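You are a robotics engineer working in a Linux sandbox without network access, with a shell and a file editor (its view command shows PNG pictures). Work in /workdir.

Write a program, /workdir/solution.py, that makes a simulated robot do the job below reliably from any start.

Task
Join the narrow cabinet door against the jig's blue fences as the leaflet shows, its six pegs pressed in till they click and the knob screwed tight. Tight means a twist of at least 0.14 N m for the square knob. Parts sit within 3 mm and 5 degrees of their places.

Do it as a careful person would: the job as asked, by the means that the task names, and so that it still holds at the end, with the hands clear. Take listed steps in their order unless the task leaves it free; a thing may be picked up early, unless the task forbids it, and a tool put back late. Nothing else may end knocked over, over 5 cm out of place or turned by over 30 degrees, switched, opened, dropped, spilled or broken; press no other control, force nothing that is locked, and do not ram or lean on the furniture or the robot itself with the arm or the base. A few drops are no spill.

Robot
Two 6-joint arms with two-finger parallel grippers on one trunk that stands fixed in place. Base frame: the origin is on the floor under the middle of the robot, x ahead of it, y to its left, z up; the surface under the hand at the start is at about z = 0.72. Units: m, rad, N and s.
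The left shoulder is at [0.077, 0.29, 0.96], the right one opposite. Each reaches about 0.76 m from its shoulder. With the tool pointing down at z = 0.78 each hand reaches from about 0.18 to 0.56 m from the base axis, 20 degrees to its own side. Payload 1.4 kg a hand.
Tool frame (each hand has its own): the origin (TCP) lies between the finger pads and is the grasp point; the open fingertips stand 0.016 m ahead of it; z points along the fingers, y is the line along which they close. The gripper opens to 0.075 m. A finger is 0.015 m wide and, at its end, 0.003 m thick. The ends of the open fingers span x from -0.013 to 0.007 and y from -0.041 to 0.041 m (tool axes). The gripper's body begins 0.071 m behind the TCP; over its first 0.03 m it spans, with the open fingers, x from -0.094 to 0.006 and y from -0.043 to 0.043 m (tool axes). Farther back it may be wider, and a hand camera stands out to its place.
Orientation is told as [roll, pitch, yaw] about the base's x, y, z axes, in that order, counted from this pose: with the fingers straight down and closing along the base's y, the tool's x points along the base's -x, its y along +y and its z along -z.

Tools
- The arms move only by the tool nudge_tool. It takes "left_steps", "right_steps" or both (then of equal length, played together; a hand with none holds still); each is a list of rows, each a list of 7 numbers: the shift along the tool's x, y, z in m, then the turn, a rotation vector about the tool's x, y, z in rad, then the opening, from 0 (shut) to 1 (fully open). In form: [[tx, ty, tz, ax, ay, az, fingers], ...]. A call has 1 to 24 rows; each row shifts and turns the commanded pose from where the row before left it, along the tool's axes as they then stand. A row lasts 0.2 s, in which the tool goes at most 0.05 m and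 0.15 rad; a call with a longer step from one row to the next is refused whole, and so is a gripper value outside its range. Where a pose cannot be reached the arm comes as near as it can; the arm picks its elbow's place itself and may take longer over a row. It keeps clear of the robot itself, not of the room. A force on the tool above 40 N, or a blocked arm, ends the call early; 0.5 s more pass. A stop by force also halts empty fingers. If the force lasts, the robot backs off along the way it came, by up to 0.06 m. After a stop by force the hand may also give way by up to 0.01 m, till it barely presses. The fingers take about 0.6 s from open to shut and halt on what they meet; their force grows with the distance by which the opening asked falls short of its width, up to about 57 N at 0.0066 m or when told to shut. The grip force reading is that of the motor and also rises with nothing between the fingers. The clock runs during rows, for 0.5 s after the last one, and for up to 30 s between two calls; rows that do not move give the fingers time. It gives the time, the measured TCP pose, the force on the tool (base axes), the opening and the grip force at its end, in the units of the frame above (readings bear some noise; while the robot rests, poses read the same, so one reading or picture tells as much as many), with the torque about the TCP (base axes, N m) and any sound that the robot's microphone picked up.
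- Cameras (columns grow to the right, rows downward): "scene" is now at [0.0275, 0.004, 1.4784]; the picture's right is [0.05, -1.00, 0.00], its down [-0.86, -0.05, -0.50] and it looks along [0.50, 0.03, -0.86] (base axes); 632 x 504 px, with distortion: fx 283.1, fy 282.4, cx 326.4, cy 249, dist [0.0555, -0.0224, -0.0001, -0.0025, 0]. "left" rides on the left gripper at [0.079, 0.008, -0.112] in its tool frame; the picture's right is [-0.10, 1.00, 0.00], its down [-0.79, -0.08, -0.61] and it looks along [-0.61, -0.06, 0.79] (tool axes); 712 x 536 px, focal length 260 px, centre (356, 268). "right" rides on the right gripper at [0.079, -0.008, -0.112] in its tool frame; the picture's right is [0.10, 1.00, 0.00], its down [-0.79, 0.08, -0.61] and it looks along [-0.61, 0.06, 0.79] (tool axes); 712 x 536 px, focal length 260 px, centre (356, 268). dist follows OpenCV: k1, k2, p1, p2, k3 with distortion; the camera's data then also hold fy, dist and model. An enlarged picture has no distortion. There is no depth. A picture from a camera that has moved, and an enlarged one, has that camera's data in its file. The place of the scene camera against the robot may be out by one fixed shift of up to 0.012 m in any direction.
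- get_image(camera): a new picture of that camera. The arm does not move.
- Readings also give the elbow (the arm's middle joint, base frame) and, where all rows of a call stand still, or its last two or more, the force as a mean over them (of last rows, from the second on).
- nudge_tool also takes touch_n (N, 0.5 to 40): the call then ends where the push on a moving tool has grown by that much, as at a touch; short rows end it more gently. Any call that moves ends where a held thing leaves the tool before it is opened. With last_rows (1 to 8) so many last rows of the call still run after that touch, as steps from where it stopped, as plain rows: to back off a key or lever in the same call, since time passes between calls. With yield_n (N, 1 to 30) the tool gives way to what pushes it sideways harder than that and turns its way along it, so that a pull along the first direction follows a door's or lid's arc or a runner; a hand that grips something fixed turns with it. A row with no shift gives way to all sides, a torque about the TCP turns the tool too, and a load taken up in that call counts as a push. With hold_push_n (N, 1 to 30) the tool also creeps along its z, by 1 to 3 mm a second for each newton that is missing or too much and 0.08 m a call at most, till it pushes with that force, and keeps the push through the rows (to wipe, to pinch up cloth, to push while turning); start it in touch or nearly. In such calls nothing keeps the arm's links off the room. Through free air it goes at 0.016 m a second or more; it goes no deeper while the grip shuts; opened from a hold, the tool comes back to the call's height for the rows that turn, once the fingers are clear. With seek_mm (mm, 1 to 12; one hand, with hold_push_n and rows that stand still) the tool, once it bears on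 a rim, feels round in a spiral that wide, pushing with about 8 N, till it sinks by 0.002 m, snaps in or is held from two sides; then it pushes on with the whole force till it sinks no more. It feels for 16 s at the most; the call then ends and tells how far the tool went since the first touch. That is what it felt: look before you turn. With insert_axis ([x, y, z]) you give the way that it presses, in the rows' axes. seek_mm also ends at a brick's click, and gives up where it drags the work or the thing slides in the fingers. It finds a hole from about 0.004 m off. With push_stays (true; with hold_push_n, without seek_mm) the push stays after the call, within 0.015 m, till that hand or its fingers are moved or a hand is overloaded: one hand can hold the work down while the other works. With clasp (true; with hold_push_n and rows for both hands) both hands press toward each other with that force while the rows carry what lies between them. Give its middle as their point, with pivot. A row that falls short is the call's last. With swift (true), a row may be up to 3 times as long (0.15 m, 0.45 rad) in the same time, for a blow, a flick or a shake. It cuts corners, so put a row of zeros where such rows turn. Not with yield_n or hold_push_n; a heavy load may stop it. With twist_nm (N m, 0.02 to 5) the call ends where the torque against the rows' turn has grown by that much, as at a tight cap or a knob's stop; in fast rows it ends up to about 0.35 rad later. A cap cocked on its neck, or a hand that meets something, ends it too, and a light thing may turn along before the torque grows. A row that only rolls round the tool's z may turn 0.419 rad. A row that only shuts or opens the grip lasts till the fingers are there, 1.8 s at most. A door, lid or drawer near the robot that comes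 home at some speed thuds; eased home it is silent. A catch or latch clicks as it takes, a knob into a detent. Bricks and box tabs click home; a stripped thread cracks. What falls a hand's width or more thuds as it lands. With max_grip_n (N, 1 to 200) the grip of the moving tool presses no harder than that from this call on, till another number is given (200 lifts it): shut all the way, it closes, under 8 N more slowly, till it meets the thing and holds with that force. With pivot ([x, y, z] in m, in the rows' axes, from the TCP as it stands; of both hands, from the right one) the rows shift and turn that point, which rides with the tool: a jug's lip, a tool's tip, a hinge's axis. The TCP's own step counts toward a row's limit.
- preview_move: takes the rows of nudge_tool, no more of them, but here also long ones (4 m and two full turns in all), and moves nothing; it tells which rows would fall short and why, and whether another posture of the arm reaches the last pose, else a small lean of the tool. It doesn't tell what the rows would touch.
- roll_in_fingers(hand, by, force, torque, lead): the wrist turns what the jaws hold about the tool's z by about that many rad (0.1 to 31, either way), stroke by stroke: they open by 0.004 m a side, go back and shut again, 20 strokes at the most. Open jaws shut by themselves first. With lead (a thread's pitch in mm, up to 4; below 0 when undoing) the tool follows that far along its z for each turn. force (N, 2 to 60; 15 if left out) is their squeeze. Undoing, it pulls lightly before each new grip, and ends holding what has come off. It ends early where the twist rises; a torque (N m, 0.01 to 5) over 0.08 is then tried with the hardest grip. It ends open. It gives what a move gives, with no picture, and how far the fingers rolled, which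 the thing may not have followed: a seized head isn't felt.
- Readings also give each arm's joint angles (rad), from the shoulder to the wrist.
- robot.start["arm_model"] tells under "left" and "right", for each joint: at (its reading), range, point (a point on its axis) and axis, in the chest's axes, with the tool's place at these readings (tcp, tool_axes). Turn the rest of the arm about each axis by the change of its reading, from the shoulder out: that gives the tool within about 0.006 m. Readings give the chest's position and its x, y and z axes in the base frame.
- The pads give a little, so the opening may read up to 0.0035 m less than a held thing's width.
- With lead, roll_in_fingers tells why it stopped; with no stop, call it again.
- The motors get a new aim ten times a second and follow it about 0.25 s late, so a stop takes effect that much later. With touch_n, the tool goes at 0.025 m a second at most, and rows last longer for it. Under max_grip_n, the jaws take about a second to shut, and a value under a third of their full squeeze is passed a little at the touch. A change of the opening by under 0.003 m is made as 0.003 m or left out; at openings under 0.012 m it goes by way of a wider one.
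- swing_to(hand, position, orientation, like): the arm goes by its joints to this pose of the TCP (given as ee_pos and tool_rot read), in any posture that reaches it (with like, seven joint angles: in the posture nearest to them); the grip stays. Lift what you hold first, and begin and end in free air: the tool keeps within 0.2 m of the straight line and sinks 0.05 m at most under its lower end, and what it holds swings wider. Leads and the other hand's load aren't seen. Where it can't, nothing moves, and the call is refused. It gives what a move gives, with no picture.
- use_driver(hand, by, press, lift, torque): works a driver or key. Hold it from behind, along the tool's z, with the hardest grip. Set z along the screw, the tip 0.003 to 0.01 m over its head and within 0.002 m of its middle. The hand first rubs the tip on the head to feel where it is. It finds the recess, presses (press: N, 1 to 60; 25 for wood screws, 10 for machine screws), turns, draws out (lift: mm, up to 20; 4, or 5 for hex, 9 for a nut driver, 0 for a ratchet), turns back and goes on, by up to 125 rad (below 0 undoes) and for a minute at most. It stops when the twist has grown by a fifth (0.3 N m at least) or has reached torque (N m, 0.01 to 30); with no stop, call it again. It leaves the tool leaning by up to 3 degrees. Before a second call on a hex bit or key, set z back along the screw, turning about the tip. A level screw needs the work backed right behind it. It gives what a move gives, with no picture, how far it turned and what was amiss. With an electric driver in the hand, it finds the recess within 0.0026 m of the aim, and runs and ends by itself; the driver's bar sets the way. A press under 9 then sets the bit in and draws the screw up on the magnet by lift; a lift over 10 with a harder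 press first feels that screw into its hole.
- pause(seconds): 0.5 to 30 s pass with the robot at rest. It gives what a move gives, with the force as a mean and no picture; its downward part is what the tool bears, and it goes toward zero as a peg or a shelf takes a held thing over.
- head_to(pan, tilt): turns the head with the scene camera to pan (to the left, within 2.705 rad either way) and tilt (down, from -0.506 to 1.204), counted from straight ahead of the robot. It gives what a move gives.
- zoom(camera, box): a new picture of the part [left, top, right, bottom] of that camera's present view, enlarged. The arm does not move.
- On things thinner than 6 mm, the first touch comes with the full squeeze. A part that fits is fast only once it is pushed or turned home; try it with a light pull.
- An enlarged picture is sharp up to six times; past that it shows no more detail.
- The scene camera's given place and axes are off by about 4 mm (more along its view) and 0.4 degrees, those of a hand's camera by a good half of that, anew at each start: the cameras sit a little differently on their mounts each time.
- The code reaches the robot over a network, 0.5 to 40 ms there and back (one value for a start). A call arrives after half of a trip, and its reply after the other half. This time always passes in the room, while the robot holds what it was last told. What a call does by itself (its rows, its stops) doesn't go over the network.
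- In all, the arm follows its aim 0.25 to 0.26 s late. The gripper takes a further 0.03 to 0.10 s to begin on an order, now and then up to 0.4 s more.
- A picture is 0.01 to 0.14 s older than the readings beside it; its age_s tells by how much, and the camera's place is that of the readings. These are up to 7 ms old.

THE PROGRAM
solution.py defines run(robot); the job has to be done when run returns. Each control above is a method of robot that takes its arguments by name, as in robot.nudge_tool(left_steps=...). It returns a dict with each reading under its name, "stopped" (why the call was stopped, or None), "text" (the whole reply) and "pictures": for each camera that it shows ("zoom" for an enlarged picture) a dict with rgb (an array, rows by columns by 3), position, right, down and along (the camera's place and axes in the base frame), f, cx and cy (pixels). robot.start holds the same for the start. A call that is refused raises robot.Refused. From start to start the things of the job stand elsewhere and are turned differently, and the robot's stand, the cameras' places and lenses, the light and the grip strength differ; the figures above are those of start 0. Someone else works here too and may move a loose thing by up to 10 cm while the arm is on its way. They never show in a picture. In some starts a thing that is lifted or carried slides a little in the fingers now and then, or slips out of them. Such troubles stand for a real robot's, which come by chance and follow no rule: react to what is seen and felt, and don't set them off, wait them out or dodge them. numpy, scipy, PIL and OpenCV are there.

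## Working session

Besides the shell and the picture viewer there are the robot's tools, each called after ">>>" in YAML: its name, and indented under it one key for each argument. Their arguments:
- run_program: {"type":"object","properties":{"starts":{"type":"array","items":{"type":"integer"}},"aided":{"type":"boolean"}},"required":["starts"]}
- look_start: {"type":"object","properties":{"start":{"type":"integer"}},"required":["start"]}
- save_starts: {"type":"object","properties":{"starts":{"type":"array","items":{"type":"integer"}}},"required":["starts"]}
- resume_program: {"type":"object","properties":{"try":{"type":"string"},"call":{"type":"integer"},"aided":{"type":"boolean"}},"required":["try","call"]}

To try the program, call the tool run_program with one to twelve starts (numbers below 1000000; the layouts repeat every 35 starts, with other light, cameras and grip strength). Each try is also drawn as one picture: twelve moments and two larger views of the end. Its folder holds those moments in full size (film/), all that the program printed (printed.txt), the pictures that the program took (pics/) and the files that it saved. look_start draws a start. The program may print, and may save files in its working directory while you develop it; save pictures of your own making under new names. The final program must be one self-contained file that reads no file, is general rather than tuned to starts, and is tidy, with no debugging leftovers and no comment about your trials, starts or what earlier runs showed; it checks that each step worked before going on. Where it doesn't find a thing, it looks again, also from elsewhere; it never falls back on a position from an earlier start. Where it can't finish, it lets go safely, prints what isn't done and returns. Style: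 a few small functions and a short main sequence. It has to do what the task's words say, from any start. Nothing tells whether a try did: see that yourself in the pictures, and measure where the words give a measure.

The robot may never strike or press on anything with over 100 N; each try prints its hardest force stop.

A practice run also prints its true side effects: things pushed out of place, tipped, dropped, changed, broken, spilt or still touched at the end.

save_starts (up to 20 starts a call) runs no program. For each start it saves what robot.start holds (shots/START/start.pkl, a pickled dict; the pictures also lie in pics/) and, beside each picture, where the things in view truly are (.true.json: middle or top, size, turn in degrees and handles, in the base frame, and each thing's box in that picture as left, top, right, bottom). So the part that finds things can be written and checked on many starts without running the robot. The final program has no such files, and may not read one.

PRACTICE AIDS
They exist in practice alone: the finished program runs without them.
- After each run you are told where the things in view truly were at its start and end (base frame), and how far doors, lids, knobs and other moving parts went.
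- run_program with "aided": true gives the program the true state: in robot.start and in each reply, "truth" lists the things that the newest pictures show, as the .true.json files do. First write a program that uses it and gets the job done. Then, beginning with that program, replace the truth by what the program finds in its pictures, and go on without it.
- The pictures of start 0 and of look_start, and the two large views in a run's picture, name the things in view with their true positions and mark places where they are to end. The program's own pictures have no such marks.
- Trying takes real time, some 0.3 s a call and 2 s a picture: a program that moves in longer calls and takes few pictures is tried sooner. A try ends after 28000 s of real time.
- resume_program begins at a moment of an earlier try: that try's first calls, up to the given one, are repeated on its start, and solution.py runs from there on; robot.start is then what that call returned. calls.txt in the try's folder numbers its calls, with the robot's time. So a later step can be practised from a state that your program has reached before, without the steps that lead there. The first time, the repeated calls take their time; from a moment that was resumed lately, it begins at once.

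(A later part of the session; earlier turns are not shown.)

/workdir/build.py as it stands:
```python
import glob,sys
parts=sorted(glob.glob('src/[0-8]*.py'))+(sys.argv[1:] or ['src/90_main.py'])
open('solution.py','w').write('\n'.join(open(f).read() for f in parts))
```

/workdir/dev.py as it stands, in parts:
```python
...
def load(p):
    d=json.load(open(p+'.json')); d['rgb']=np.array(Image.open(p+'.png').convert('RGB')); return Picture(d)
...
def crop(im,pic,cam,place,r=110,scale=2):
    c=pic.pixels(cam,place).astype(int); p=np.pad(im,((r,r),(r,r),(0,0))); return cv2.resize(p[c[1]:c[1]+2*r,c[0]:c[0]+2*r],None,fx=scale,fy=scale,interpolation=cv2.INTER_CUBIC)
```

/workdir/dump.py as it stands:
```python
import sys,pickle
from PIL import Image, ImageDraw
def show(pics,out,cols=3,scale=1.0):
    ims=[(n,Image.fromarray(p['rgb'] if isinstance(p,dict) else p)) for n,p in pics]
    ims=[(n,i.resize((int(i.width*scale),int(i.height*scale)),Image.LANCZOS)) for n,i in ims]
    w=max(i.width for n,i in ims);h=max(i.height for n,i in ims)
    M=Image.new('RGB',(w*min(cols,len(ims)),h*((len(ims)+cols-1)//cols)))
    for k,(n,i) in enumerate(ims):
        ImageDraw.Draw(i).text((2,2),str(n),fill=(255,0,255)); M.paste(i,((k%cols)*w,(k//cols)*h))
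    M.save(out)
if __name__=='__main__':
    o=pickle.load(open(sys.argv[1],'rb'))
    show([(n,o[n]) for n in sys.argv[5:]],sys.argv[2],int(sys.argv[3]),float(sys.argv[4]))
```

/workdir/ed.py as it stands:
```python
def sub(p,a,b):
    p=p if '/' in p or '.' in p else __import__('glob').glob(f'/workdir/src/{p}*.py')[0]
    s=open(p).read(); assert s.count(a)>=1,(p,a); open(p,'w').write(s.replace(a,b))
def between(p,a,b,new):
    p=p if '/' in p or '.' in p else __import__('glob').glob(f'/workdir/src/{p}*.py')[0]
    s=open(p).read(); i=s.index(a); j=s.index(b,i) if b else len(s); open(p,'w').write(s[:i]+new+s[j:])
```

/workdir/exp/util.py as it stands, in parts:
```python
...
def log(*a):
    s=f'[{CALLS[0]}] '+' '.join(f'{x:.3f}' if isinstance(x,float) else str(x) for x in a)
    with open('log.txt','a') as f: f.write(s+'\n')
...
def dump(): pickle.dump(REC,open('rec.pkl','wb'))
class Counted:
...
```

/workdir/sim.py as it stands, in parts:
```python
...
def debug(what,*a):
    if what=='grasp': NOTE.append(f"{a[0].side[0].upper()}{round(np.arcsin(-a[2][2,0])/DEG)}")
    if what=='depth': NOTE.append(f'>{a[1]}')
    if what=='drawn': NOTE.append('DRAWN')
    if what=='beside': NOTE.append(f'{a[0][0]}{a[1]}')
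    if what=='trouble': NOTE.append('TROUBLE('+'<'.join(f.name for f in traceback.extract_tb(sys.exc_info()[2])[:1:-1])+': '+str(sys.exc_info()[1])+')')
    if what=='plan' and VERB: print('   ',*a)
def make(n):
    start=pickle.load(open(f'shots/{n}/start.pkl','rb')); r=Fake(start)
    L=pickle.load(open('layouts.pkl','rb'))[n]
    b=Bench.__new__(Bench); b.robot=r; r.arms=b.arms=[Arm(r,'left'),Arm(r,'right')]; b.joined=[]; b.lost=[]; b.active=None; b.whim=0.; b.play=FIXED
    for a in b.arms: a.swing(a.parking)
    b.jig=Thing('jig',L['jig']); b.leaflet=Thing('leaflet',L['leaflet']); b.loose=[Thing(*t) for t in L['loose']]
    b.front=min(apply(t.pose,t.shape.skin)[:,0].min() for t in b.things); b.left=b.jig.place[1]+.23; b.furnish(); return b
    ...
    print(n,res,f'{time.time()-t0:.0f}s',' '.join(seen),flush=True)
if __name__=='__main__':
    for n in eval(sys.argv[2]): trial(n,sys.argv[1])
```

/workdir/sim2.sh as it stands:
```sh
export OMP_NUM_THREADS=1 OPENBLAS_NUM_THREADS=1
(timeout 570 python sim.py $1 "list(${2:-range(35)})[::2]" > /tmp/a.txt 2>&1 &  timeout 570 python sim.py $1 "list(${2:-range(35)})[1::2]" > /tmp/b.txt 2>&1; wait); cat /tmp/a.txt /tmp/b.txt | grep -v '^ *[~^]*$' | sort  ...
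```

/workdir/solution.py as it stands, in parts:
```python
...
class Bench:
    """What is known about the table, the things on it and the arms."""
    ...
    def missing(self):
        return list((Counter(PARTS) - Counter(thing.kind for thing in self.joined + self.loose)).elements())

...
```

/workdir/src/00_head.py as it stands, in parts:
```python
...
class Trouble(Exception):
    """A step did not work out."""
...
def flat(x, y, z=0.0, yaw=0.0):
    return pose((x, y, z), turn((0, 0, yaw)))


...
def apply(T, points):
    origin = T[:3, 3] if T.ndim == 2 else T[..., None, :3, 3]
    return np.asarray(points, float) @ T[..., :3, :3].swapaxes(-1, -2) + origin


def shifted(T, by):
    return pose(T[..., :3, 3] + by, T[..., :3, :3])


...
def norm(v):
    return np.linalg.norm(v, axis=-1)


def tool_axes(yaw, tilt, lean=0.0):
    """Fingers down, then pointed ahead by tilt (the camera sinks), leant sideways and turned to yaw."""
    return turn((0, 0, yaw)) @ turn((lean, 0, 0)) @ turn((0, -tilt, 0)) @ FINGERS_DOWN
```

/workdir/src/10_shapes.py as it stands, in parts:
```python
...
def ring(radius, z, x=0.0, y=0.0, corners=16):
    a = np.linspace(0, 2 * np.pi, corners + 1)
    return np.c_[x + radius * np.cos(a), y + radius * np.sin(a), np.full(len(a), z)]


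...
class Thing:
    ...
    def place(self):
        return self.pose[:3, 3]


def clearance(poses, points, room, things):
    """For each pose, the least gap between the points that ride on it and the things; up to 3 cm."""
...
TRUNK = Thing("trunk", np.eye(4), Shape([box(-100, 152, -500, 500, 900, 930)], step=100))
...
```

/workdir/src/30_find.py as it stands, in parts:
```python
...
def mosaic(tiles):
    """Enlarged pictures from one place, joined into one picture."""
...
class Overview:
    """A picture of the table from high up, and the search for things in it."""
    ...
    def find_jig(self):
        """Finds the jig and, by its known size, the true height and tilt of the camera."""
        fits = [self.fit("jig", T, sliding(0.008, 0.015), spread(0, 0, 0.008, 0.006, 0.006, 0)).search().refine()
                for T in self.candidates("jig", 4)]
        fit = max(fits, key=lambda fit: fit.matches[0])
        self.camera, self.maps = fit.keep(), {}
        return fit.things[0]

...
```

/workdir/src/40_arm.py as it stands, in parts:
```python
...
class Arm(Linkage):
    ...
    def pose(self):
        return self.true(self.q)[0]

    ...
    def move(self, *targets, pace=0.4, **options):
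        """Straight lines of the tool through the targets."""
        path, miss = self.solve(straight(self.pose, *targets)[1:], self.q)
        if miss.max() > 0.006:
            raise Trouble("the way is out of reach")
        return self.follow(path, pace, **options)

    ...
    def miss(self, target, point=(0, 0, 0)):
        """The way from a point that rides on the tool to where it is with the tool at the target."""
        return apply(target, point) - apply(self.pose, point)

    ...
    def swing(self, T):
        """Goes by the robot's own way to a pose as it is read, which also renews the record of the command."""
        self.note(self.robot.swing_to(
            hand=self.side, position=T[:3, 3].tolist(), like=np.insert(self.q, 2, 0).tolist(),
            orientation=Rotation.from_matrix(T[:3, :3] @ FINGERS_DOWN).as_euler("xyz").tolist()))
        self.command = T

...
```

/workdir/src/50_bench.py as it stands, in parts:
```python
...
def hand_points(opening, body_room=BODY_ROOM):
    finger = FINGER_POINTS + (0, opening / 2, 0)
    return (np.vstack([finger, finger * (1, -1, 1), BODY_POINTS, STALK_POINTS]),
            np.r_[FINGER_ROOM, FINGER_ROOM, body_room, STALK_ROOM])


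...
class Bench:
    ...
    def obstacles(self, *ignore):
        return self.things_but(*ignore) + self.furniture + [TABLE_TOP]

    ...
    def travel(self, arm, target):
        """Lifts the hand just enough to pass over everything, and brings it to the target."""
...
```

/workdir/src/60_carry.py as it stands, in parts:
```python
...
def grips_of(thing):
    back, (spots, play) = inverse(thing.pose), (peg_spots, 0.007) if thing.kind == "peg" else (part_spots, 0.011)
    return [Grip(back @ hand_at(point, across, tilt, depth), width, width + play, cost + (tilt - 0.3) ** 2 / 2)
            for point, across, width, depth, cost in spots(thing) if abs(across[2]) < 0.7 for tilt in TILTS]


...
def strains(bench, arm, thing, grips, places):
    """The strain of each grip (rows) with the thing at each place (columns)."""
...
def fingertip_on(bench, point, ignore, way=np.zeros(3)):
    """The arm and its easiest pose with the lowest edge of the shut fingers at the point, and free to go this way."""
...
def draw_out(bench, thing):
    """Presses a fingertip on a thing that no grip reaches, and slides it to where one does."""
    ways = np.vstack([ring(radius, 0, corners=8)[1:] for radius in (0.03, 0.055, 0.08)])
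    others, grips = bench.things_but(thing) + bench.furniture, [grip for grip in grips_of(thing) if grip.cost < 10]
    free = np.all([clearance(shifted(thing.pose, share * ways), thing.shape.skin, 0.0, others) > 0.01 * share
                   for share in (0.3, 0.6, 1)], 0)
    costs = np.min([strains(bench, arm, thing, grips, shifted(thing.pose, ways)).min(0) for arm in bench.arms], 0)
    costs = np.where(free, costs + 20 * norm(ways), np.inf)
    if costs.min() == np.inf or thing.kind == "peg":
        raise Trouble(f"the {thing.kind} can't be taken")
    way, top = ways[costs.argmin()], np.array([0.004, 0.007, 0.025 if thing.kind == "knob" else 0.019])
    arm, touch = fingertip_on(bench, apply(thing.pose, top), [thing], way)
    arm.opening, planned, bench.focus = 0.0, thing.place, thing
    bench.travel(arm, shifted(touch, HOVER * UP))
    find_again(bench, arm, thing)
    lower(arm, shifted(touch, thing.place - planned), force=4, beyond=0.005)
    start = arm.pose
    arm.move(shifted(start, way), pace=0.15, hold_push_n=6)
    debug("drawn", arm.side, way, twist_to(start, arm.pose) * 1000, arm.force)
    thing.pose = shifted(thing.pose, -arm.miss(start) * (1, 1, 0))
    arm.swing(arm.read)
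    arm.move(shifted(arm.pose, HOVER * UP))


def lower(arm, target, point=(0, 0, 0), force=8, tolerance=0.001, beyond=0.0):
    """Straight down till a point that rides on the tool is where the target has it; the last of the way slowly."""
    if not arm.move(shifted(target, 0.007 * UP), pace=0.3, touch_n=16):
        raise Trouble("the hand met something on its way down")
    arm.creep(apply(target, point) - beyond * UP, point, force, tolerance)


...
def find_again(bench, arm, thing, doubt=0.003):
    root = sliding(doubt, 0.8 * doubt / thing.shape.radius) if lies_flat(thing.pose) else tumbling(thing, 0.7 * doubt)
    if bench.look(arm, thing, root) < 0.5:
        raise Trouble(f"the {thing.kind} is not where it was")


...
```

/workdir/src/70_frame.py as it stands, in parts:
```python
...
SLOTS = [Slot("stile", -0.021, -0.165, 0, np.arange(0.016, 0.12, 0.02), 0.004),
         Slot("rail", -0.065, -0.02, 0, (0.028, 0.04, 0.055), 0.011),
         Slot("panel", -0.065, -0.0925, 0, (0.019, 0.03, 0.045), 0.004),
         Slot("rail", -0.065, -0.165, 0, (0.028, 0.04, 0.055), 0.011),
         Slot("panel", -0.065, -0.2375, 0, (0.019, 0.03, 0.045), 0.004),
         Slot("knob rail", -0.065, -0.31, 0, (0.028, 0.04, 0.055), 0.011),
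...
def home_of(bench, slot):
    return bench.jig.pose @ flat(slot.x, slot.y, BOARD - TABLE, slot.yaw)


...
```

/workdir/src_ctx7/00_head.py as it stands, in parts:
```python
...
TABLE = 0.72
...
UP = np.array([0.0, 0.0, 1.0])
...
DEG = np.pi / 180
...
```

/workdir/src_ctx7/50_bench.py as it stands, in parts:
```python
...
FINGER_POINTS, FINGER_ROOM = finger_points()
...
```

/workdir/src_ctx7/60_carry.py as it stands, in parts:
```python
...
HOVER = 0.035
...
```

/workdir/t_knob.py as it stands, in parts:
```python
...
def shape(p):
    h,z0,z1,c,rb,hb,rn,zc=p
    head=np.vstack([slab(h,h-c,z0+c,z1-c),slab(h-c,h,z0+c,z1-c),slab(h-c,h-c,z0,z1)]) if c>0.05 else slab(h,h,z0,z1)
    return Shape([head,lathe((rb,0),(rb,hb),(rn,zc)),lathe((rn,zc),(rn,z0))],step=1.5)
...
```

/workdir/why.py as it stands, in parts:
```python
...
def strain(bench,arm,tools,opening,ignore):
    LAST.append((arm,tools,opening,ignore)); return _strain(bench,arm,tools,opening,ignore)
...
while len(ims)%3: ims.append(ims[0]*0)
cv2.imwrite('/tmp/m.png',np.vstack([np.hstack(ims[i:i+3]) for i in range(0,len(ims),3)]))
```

```bash
cd /workdir; python - <<'EOF'
exec(open('ed.py').read())
sub('60','''    ways = np.vstack([ring(radius, 0, corners=8)[1:] for radius in (0.03, 0.055, 0.08)])''','''    ways = np.vstack([ring(radius, 0, corners=12)[1:] for radius in (0.03, 0.05, 0.07, 0.09)])''')
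sub('60','''    way, top = ways[costs.argmin()], np.array([0.004, 0.007, 0.025 if thing.kind == "knob" else 0.019])
    arm, touch = fingertip_on(bench, apply(thing.pose, top), [thing], way)
''','''    way, (ahead, top) = ways[costs.argmin()], {"knob": (0.006, 0.025), "panel": (0.006, 0.019)}.get(thing.kind, (0.014, 0.019))
    arm, touch = fingertip_on(bench, apply(thing.pose, top * UP) + ahead * way / norm(way), [thing], way)
''')
EOF
cat > mk_real.py <<'EOF'
"""layouts from head mosaics"""
from dev import *
L=pickle.load(open('layouts.pkl','rb'))
for st in range(12):
    o=pickle.load(open(f'runs/004_start{st}/out.pkl','rb'))
    pic=mosaic([r['pictures']['zoom'] for r in o[1:]]); ov=Overview(pic,pic.told,[TRUNK]); jig=ov.find_jig()
    j=flat(round((jig.place[0]-.025)/.05)*.05+.025,round((jig.place[1]-.025)/.05)*.05+.025,TABLE)
    print(st,j[:2,3],(j-L[st]['jig'])[:2,3],end=' ; '); L[st]['jig']=j
pickle.dump(L,open('layouts.pkl','wb'))
EOF
python mk_real.py; echo; python why.py f "[10,11,17,29]" 2 2>&1 | cut -c1-400
```

```text
0 [0.63 0.28] [0. 0.] ; 1 [0.58 0.28] [0. 0.] ; 2 [0.58 0.18] [0. 0.] ; 3 [0.53 0.23] [0. 0.] ; 4 [0.58 0.28] [0. 0.] ; 5 [0.53 0.18] [0. 0.] ; 6 [0.63 0.23] [0. 0.] ; 7 [0.58 0.12] [0. 0.] ; 8 [0.58 0.28] [0. 0.] ; 9 [0.58 0.12] [0. 0.] ; 10 [0.58 0.23] [0. 0.] ; 11 [0.48 0.23] [0. 0.] ; 
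10 ok 14s | L30 l22 r22 | L10 l22 l22 | L40 l22 l22 | L30 l22 l22 | R20 r22 r22 | DRAWN L40 r22 r22 | R20 r22 l22
   no fingertip gets there | r n156 reach109 up107 {} ; r n156 reach99 up99 {'panel': 5, 'rail': 3}
11 FAIL  23s | L20 l22 r22 | L-28 L10 l22 l10 | R20 l22 l22 | DRAWN L-28 R20 l22 l10 | R10 r22 r22 | L20 r22 r10 |
   no fingertip gets there | r n156 reach105 up103 {} ; r n156 reach103 up101 {'panel': 5, 'rail': 2}
17 FAIL  15s | R30 l22 r22 | L0 l22 l10 | R20 l22 l22 | DRAWN L10 l22 l10 | L40 r22 r22 | L20 r22 r10 |
   there is no free way | r n56 reach0 up0 {} ; r n56 reach0 up0 {}
29 FAIL  3s | L20 l22 r22 |
```

```bash
cd /workdir; python - <<'EOF'
exec(open('ed.py').read())
between('60','def fingertip_on(','def draw_out(','''def fingertip_at(point, yaw, tilt):
    """The hand with the lowest edge of its shut fingers at the point."""
    spots = hand_points(0.0)[0][:2 * len(FINGER_POINTS)] @ tool_axes(yaw, tilt).T
    return pose(point - spots[spots[:, 2] < spots[:, 2].min() + 0.0003].mean(0), tool_axes(yaw, tilt))


def fingertip_along(bench, point, way, ignore):
    """The arm and its easiest poses for drawing a fingertip from the point along the way; it may straighten up meanwhile."""
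    angles = np.array(list(itertools.product(np.arange(-90, 91, 15), np.arange(-37.5, 46, 7.5), (0, 21)))) * DEG
    tools = np.array([[fingertip_at(point + share * way, yaw, tilt + share * rise) for share in np.linspace(0, 1, 5)]
                      for yaw, tilt, rise in angles])
    costs = np.array([strain(bench, arm, tools.reshape(-1, 4, 4), 0.0, ignore).reshape(-1, 5).mean(1)
                      + np.abs(angles) @ (0, 2, 8) + 2 * (arm is not bench.active) for arm in bench.arms])
    if costs.min() == np.inf:
        raise Trouble("no fingertip gets there")
    side, best = np.unravel_index(costs.argmin(), costs.shape)
    return bench.arms[side], tools[best]


''')
between('60','    arm, touch = fingertip_on(','    arm.swing(arm.read)','''    arm, tools = fingertip_along(bench, apply(thing.pose, top * UP) + ahead * way / norm(way), way, [thing])
    arm.opening, planned, bench.focus = 0.0, thing.place, thing
    bench.travel(arm, shifted(tools[0], HOVER * UP))
    find_again(bench, arm, thing)
    lower(arm, shifted(tools[0], thing.place - planned), force=4, beyond=0.005)
    tools = shifted(tools, -arm.miss(tools[0]))
    arm.move(*tools[1:], pace=0.15, hold_push_n=6)
    debug("drawn", arm.side, way, arm.miss(tools[-1]) * 1000, arm.force)
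    thing.pose = shifted(thing.pose, (way - arm.miss(tools[-1])) * (1, 1, 0))
''')
EOF
python why.py f "[11,17]" 2 2>&1 | cut -c1-400; python sim.py f "[29]" | cut -c1-300
```

```text
11 ok 20s | L20 l22 r22 | L-28 L10 l22 l10 | R20 l22 l22 | DRAWN L-28 R20 l22 l10 | R10 r22 r22 | L20 r22 r10 | DRAWN R20 r10 l-12
17 ok 16s | R30 l22 r22 | L0 l22 l10 | R20 l22 l22 | DRAWN L10 l22 l10 | L40 r22 r22 | L20 r22 r10 | DRAWN R20 r10 l-12
29 ok 15s | L20 l22 r22 | TROUBLE(travel<hover<pick<fetch<join: there is no free way) L10 l22 l22 | L30 l22 l22 | L-10 l22 l22 | L45 l22 r22 | L20 r22 r22 | DRAWN L-28 r22 l22
```

```bash
cd /workdir; W=330 bash sim2.sh p | grep -v " ok [0-9]*s [^T]*$"
```

```text
0 FAIL the peg can't be taken 17s | R40 >40 | R30 >30 | R50 >50 L30 | R20 L-28 >62 L20 | R45 L-28 >62 L20 | TROUBLE(draw_out<fetch<fit_in<set_peg: the peg can't be taken)
3 FAIL the peg can't be taken 27s | R20 >20 | R-28 >62 R20 | R30 L-33 >57 L20 | R30 L50 >-40 L20 | R40 L50 >-40 L20 | TROUBLE(draw_out<fetch<fit_in<set_peg: the peg can't be taken)
6 FAIL the peg can't be taken 25s | R54 >-36 R30 | R50 >-40 R20 | R20 L-33 >57 L30 | R20 L50 >-40 L20 | R30 L-28 >62 L30 | TROUBLE(draw_out<fetch<fit_in<set_peg: the peg can't be taken)
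9 FAIL the peg can't be taken 23s | R20 >20 | R20 L-28 >62 R20 | R50 R-33 >57 R30 | R30 L-28 >62 R20 | TROUBLE(draw_out<fetch<fit_in<set_peg: the peg can't be taken)
10 FAIL there is no free way 28s | R20 >20 | R-28 >62 R20 | R20 L-33 >57 L20 | R30 L50 >-40 L20 | R50 L-28 >62 L20 | TROUBLE(travel<hover<pick<fetch<fit_in<set_peg: there is no free way)
11 FAIL there is no free way 119s | R20 >20 | R20 >20 | R10 L54 >-36 L20 | L40 L54 >-36 L20 | R20 R-28 >62 L20 | L0 L0 L0 L0 L0 L0 TROUBLE(fetch<fit_in<set_peg: the peg could not be brought into reach) L0 L0 L0 L0 L0 L0 L0 L0 L0 L0 L0 L0 L0 L10 TROUBLE(travel<put_down<fetch<fit_in<set_peg: there is no free way) L0 L10 L0 L0 L10 
13 FAIL the peg can't be taken 16s | R40 >40 | R45 >45 R20 | R-33 >57 L40 | R20 L-28 >62 L30 | R30 L-28 >62 L30 | TROUBLE(draw_out<fetch<fit_in<set_peg: the peg can't be taken)
16 FAIL the peg could not be brought into reach 126s | R20 >20 | R20 >20 | R40 >40 | R50 >-40 L20 | R-28 >62 L20 | R20 R20 R20 R20 R20 R20 TROUBLE(fetch<fit_in<set_peg: the peg could not be brought into reach) R20 R20 R20 R20 R20 R20 L30 R30 R20 R50 R30 L45 L20 L40 L20 R40 L30 R40 R45 L50 L30 R40 L30 L30 L54 R30 L30 R40 R40 L30 
18 FAIL the peg can't be taken 18s | R-28 >62 R40 | R50 >-40 R20 | R20 L-33 >57 L30 | R40 L-28 >62 L20 | R45 L-28 >62 L20 | TROUBLE(draw_out<fetch<fit_in<set_peg: the peg can't be taken)
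32 FAIL the peg can't be taken 20s | R20 >20 | R20 >20 | R50 >-40 L20 | R50 >-40 L20 | R54 L50 >-40 L20 | TROUBLE(draw_out<fetch<fit_in<set_peg: the peg can't be taken)
```

```bash
cd /workdir; cat > /tmp/w.py <<'EOF'
import sys; args=sys.argv[1:]; sys.argv=sys.argv[:1]
exec(open('sim.py').read().replace("__name__=='__main__'","False"))
ims=[]
for n in eval(args[0]):
    b=make(n)
    for slot in SLOTS:
        p=next(t for t in b.loose if t.kind==slot.kind); b.loose.remove(p); b.joined.append(p); p.pose=home_of(b,slot)
    for t in b.loose:
        if t.kind!='peg': continue
        g=grips_of(t); c=np.min([strains(b,a,t,g,t.pose[None])[:,0] for a in b.arms],0)
        if c.min()<12 and t.pose[2,2]>-.5: continue
        print(n,t.place.round(3),c.min().round(1),{o.kind:round(g*1000,1) for o in b.obstacles(t) if o.kind!='table' and (g:=float(clearance(t.pose[None],t.shape.skin,0.,[o])[0]))<.02})
        im=np.full((240,240,3),255,np.uint8); f=lambda p:np.c_[120-(p[:,1]-t.place[1])*2000,120-(p[:,0]-t.place[0])*2000].astype(np.int32)
        for o in b.furniture[:1]+b.things:
            for s in o.shape.solids: cv2.polylines(im,[cv2.convexHull(f(apply(o.pose,s)))],True,(0,0,200) if o is t else (0,0,0))
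        cv2.putText(im,f'{n} {c.min():.0f}',(5,15),0,.5,(200,0,0)); im[:,-1]=im[-1]=128; ims.append(im)
while len(ims)%6: ims.append(ims[0]*0)
cv2.imwrite('/tmp/m.png',np.vstack([np.hstack(ims[i:i+6]) for i in range(0,len(ims),6)]))
EOF
python /tmp/w.py "range(35)"; python - <<'EOF'
import pickle
o=pickle.load(open('/workdir/runs/004_start0/out.pkl','rb'))
print([t for t in o[0]['truth'] if 'peg' in t['name']][:3])
EOF
```

```text
0 [ 0.61 -0.1   0.73] inf {'jig': 8.6, 'holder': 9.4, 'peg': 18.1}
3 [ 0.45 -0.16  0.73] inf {'jig': 17.9, 'holder': -1.4}
6 [ 0.5  -0.12  0.73] inf {'jig': -5.4, 'stile': 14.6}
9 [ 0.52 -0.23  0.73] inf {'jig': -2.6, 'stile': 17.4, 'knob rail': 17.4}
10 [ 0.74 -0.2   0.73] inf {}
11 [ 0.3  -0.11  0.72] 5.5 {'jig': 4.0}
13 [ 0.66 -0.23  0.73] inf {'holder': -2.8}
16 [ 0.4  -0.11  0.72] 1.6 {'jig': 7.0}
18 [ 0.74 -0.1   0.73] inf {'leaflet': 4.5}
32 [ 0.46 -0.18  0.73] inf {'jig': 0.1, 'peg': 9.5}
[{'name': 'walnut peg', 'centre': [0.573, -0.091, 0.727], 'size': [0.014, 0.014, 0.022], 'yaw': 126.0, 'tilt': 90, 'foot_top_z': [0.718, 0.735]}, {'name': 'walnut peg', 'centre': [0.55, -0.18, 0.737], 'size': [0.014, 0.014, 0.022], 'yaw': -90.0, 'tilt': 0, 'foot_top_z': [0.726, 0.748]}, {'name': 'walnut peg', 'centre': [0.497, -0.301, 0.727], 'size': [0.014, 0.014, 0.022], 'yaw': 64.0, 'tilt': 90, 'foot_top_z': [0.718, 0.735]}]
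```

View /tmp/m.png

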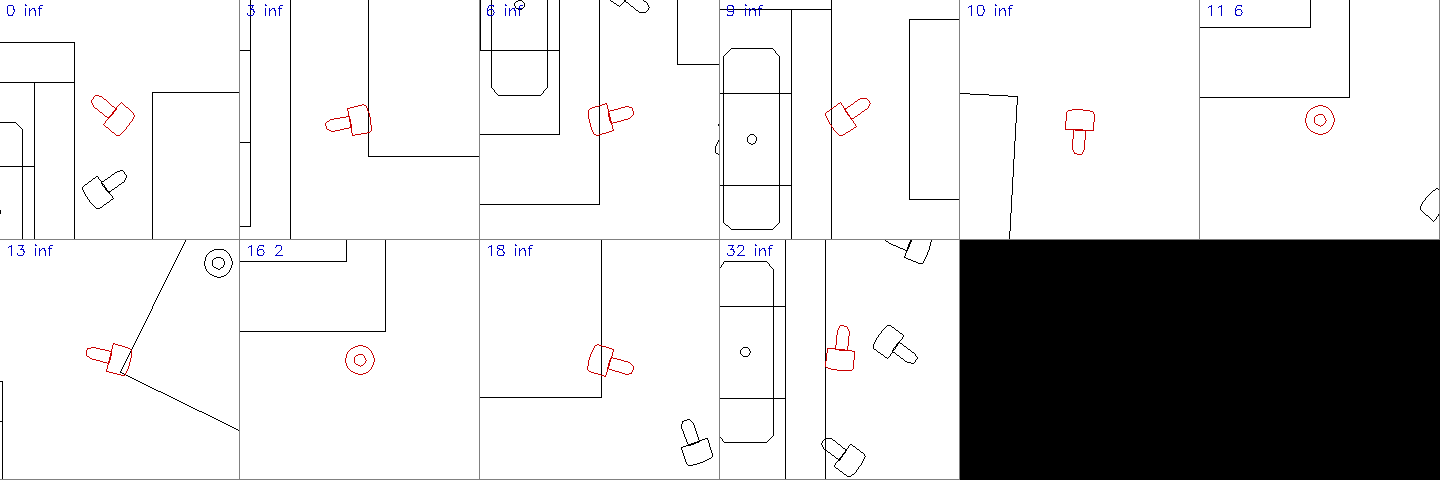

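```bash
cd /workdir; cat > /tmp/v.py <<'EOF'
from dev import *
ims=[]
for st,p in [(0,(.61,-.1)),(3,(.45,-.16)),(6,(.5,-.12)),(9,(.52,-.23)),(10,(.74,-.2)),(11,(.3,-.11))]:
    o=pickle.load(open(f'runs/004_start{st}/out.pkl','rb'))
    pic=mosaic([r['pictures']['zoom'] for r in o[1:]]); ov=Overview(pic,pic.told,[TRUNK]); jig=ov.find_jig()
    ims.append(crop(pic.rgb,pic,ov.camera,np.r_[p,.727],60,3.5)); print(st,jig.place.round(4),[(t['centre'],t['yaw'],t['tilt'],t['foot_top_z']) for t in o[0]['truth'] if t['name']=='walnut peg' and norm(np.array(t['centre'][:2])-p)<.02])
cv2.imwrite('/tmp/m.png',np.vstack([np.hstack(ims[:3]),np.hstack(ims[3:])])[...,::-1])
EOF
PYTHONPATH=. python /tmp/v.py
```

```text
Traceback (most recent call last):
  File "/tmp/v.py", line 1, in <module>
    from dev import *
  File "/workdir/dev.py", line 4, in <module>
    for f in sorted(glob.glob('/workdir/src/[0-8]*.py')): exec(compile(open(f).read(),f,'exec'))
                                                          ~~~~^^^^^^^^^^^^^^^^^^^^^^^^^^^^^^^^^^
  File "/workdir/src/00_head.py", line 11, in <module>
    import cv2
ModuleNotFoundError: No module named 'cv2'
```

View /tmp/m.png

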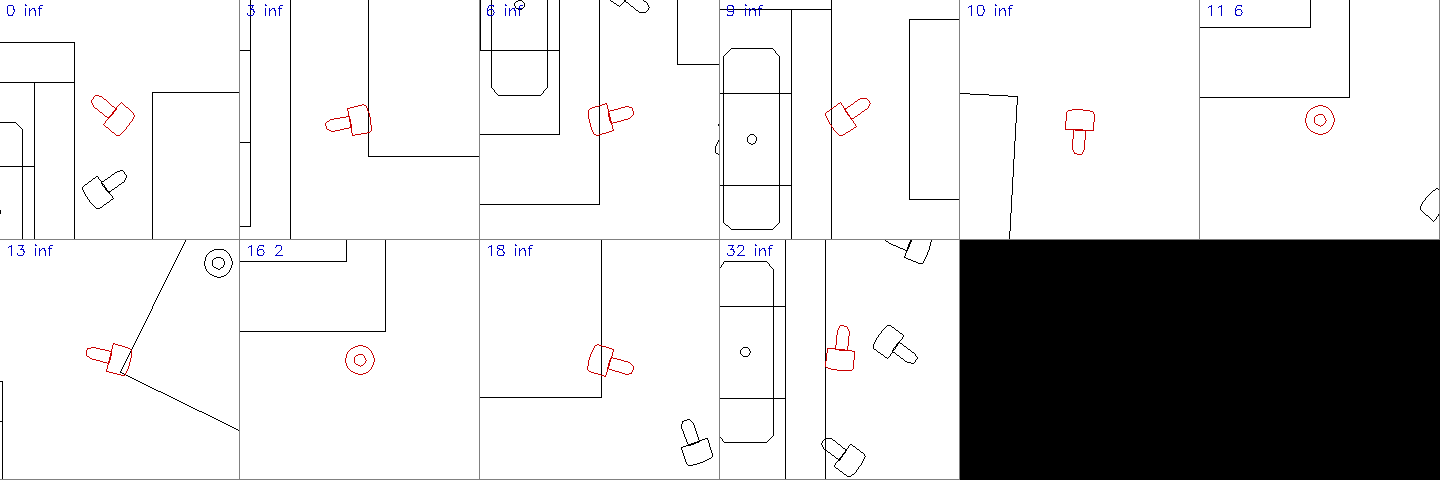

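```bash
cd /workdir; cp /tmp/v.py t_v.py; python t_v.py
```

```text
0 [0.63 0.27 0.72] [([0.61, -0.093, 0.727], -129.0, 90, [0.72, 0.734])]
3 [0.52 0.23 0.72] [([0.447, -0.154, 0.727], 101.0, 90, [0.718, 0.735])]
6 [0.62 0.23 0.72] [([0.504, -0.131, 0.727], 105.0, 90, [0.719, 0.735])]
9 [0.57 0.13 0.72] [([0.523, -0.234, 0.727], -56.0, 90, [0.718, 0.735])]
10 [0.57 0.23 0.72] [([0.731, -0.2, 0.727], -3.0, 90, [0.72, 0.734])]
11 [0.48 0.23 0.72] [([0.299, -0.11, 0.731], 168.0, 180, [0.72, 0.742])]
```

View /tmp/m.png

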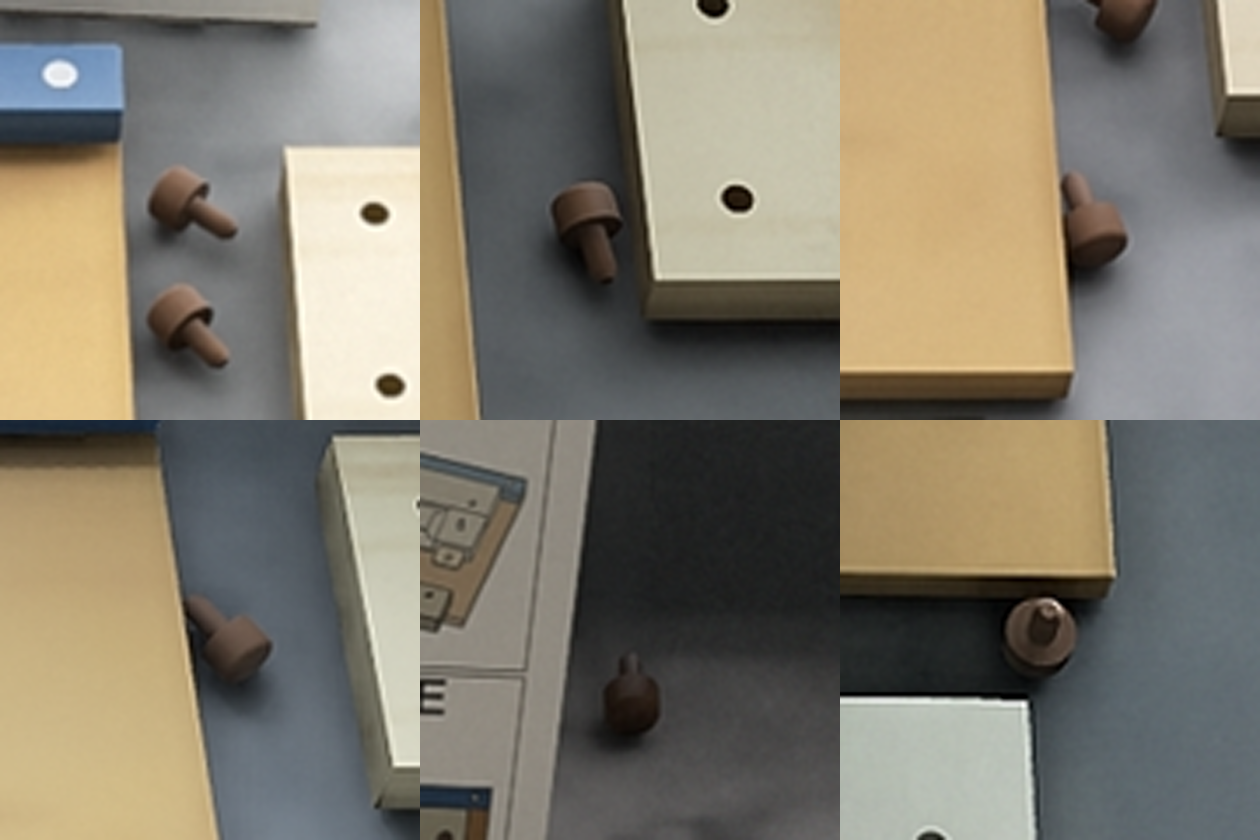

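```bash
cd /workdir; cat > exp/e0.py <<'EOF'
def run(robot):
    b=Bench(Counted(robot)); log('missing',b.missing(),'front',b.front,'left',b.left,'jig',b.jig.place)
EOF
python build.py exp/util.py exp/e0.py; cp solution.py /tmp/s0.py
```

```text
(no output)
```

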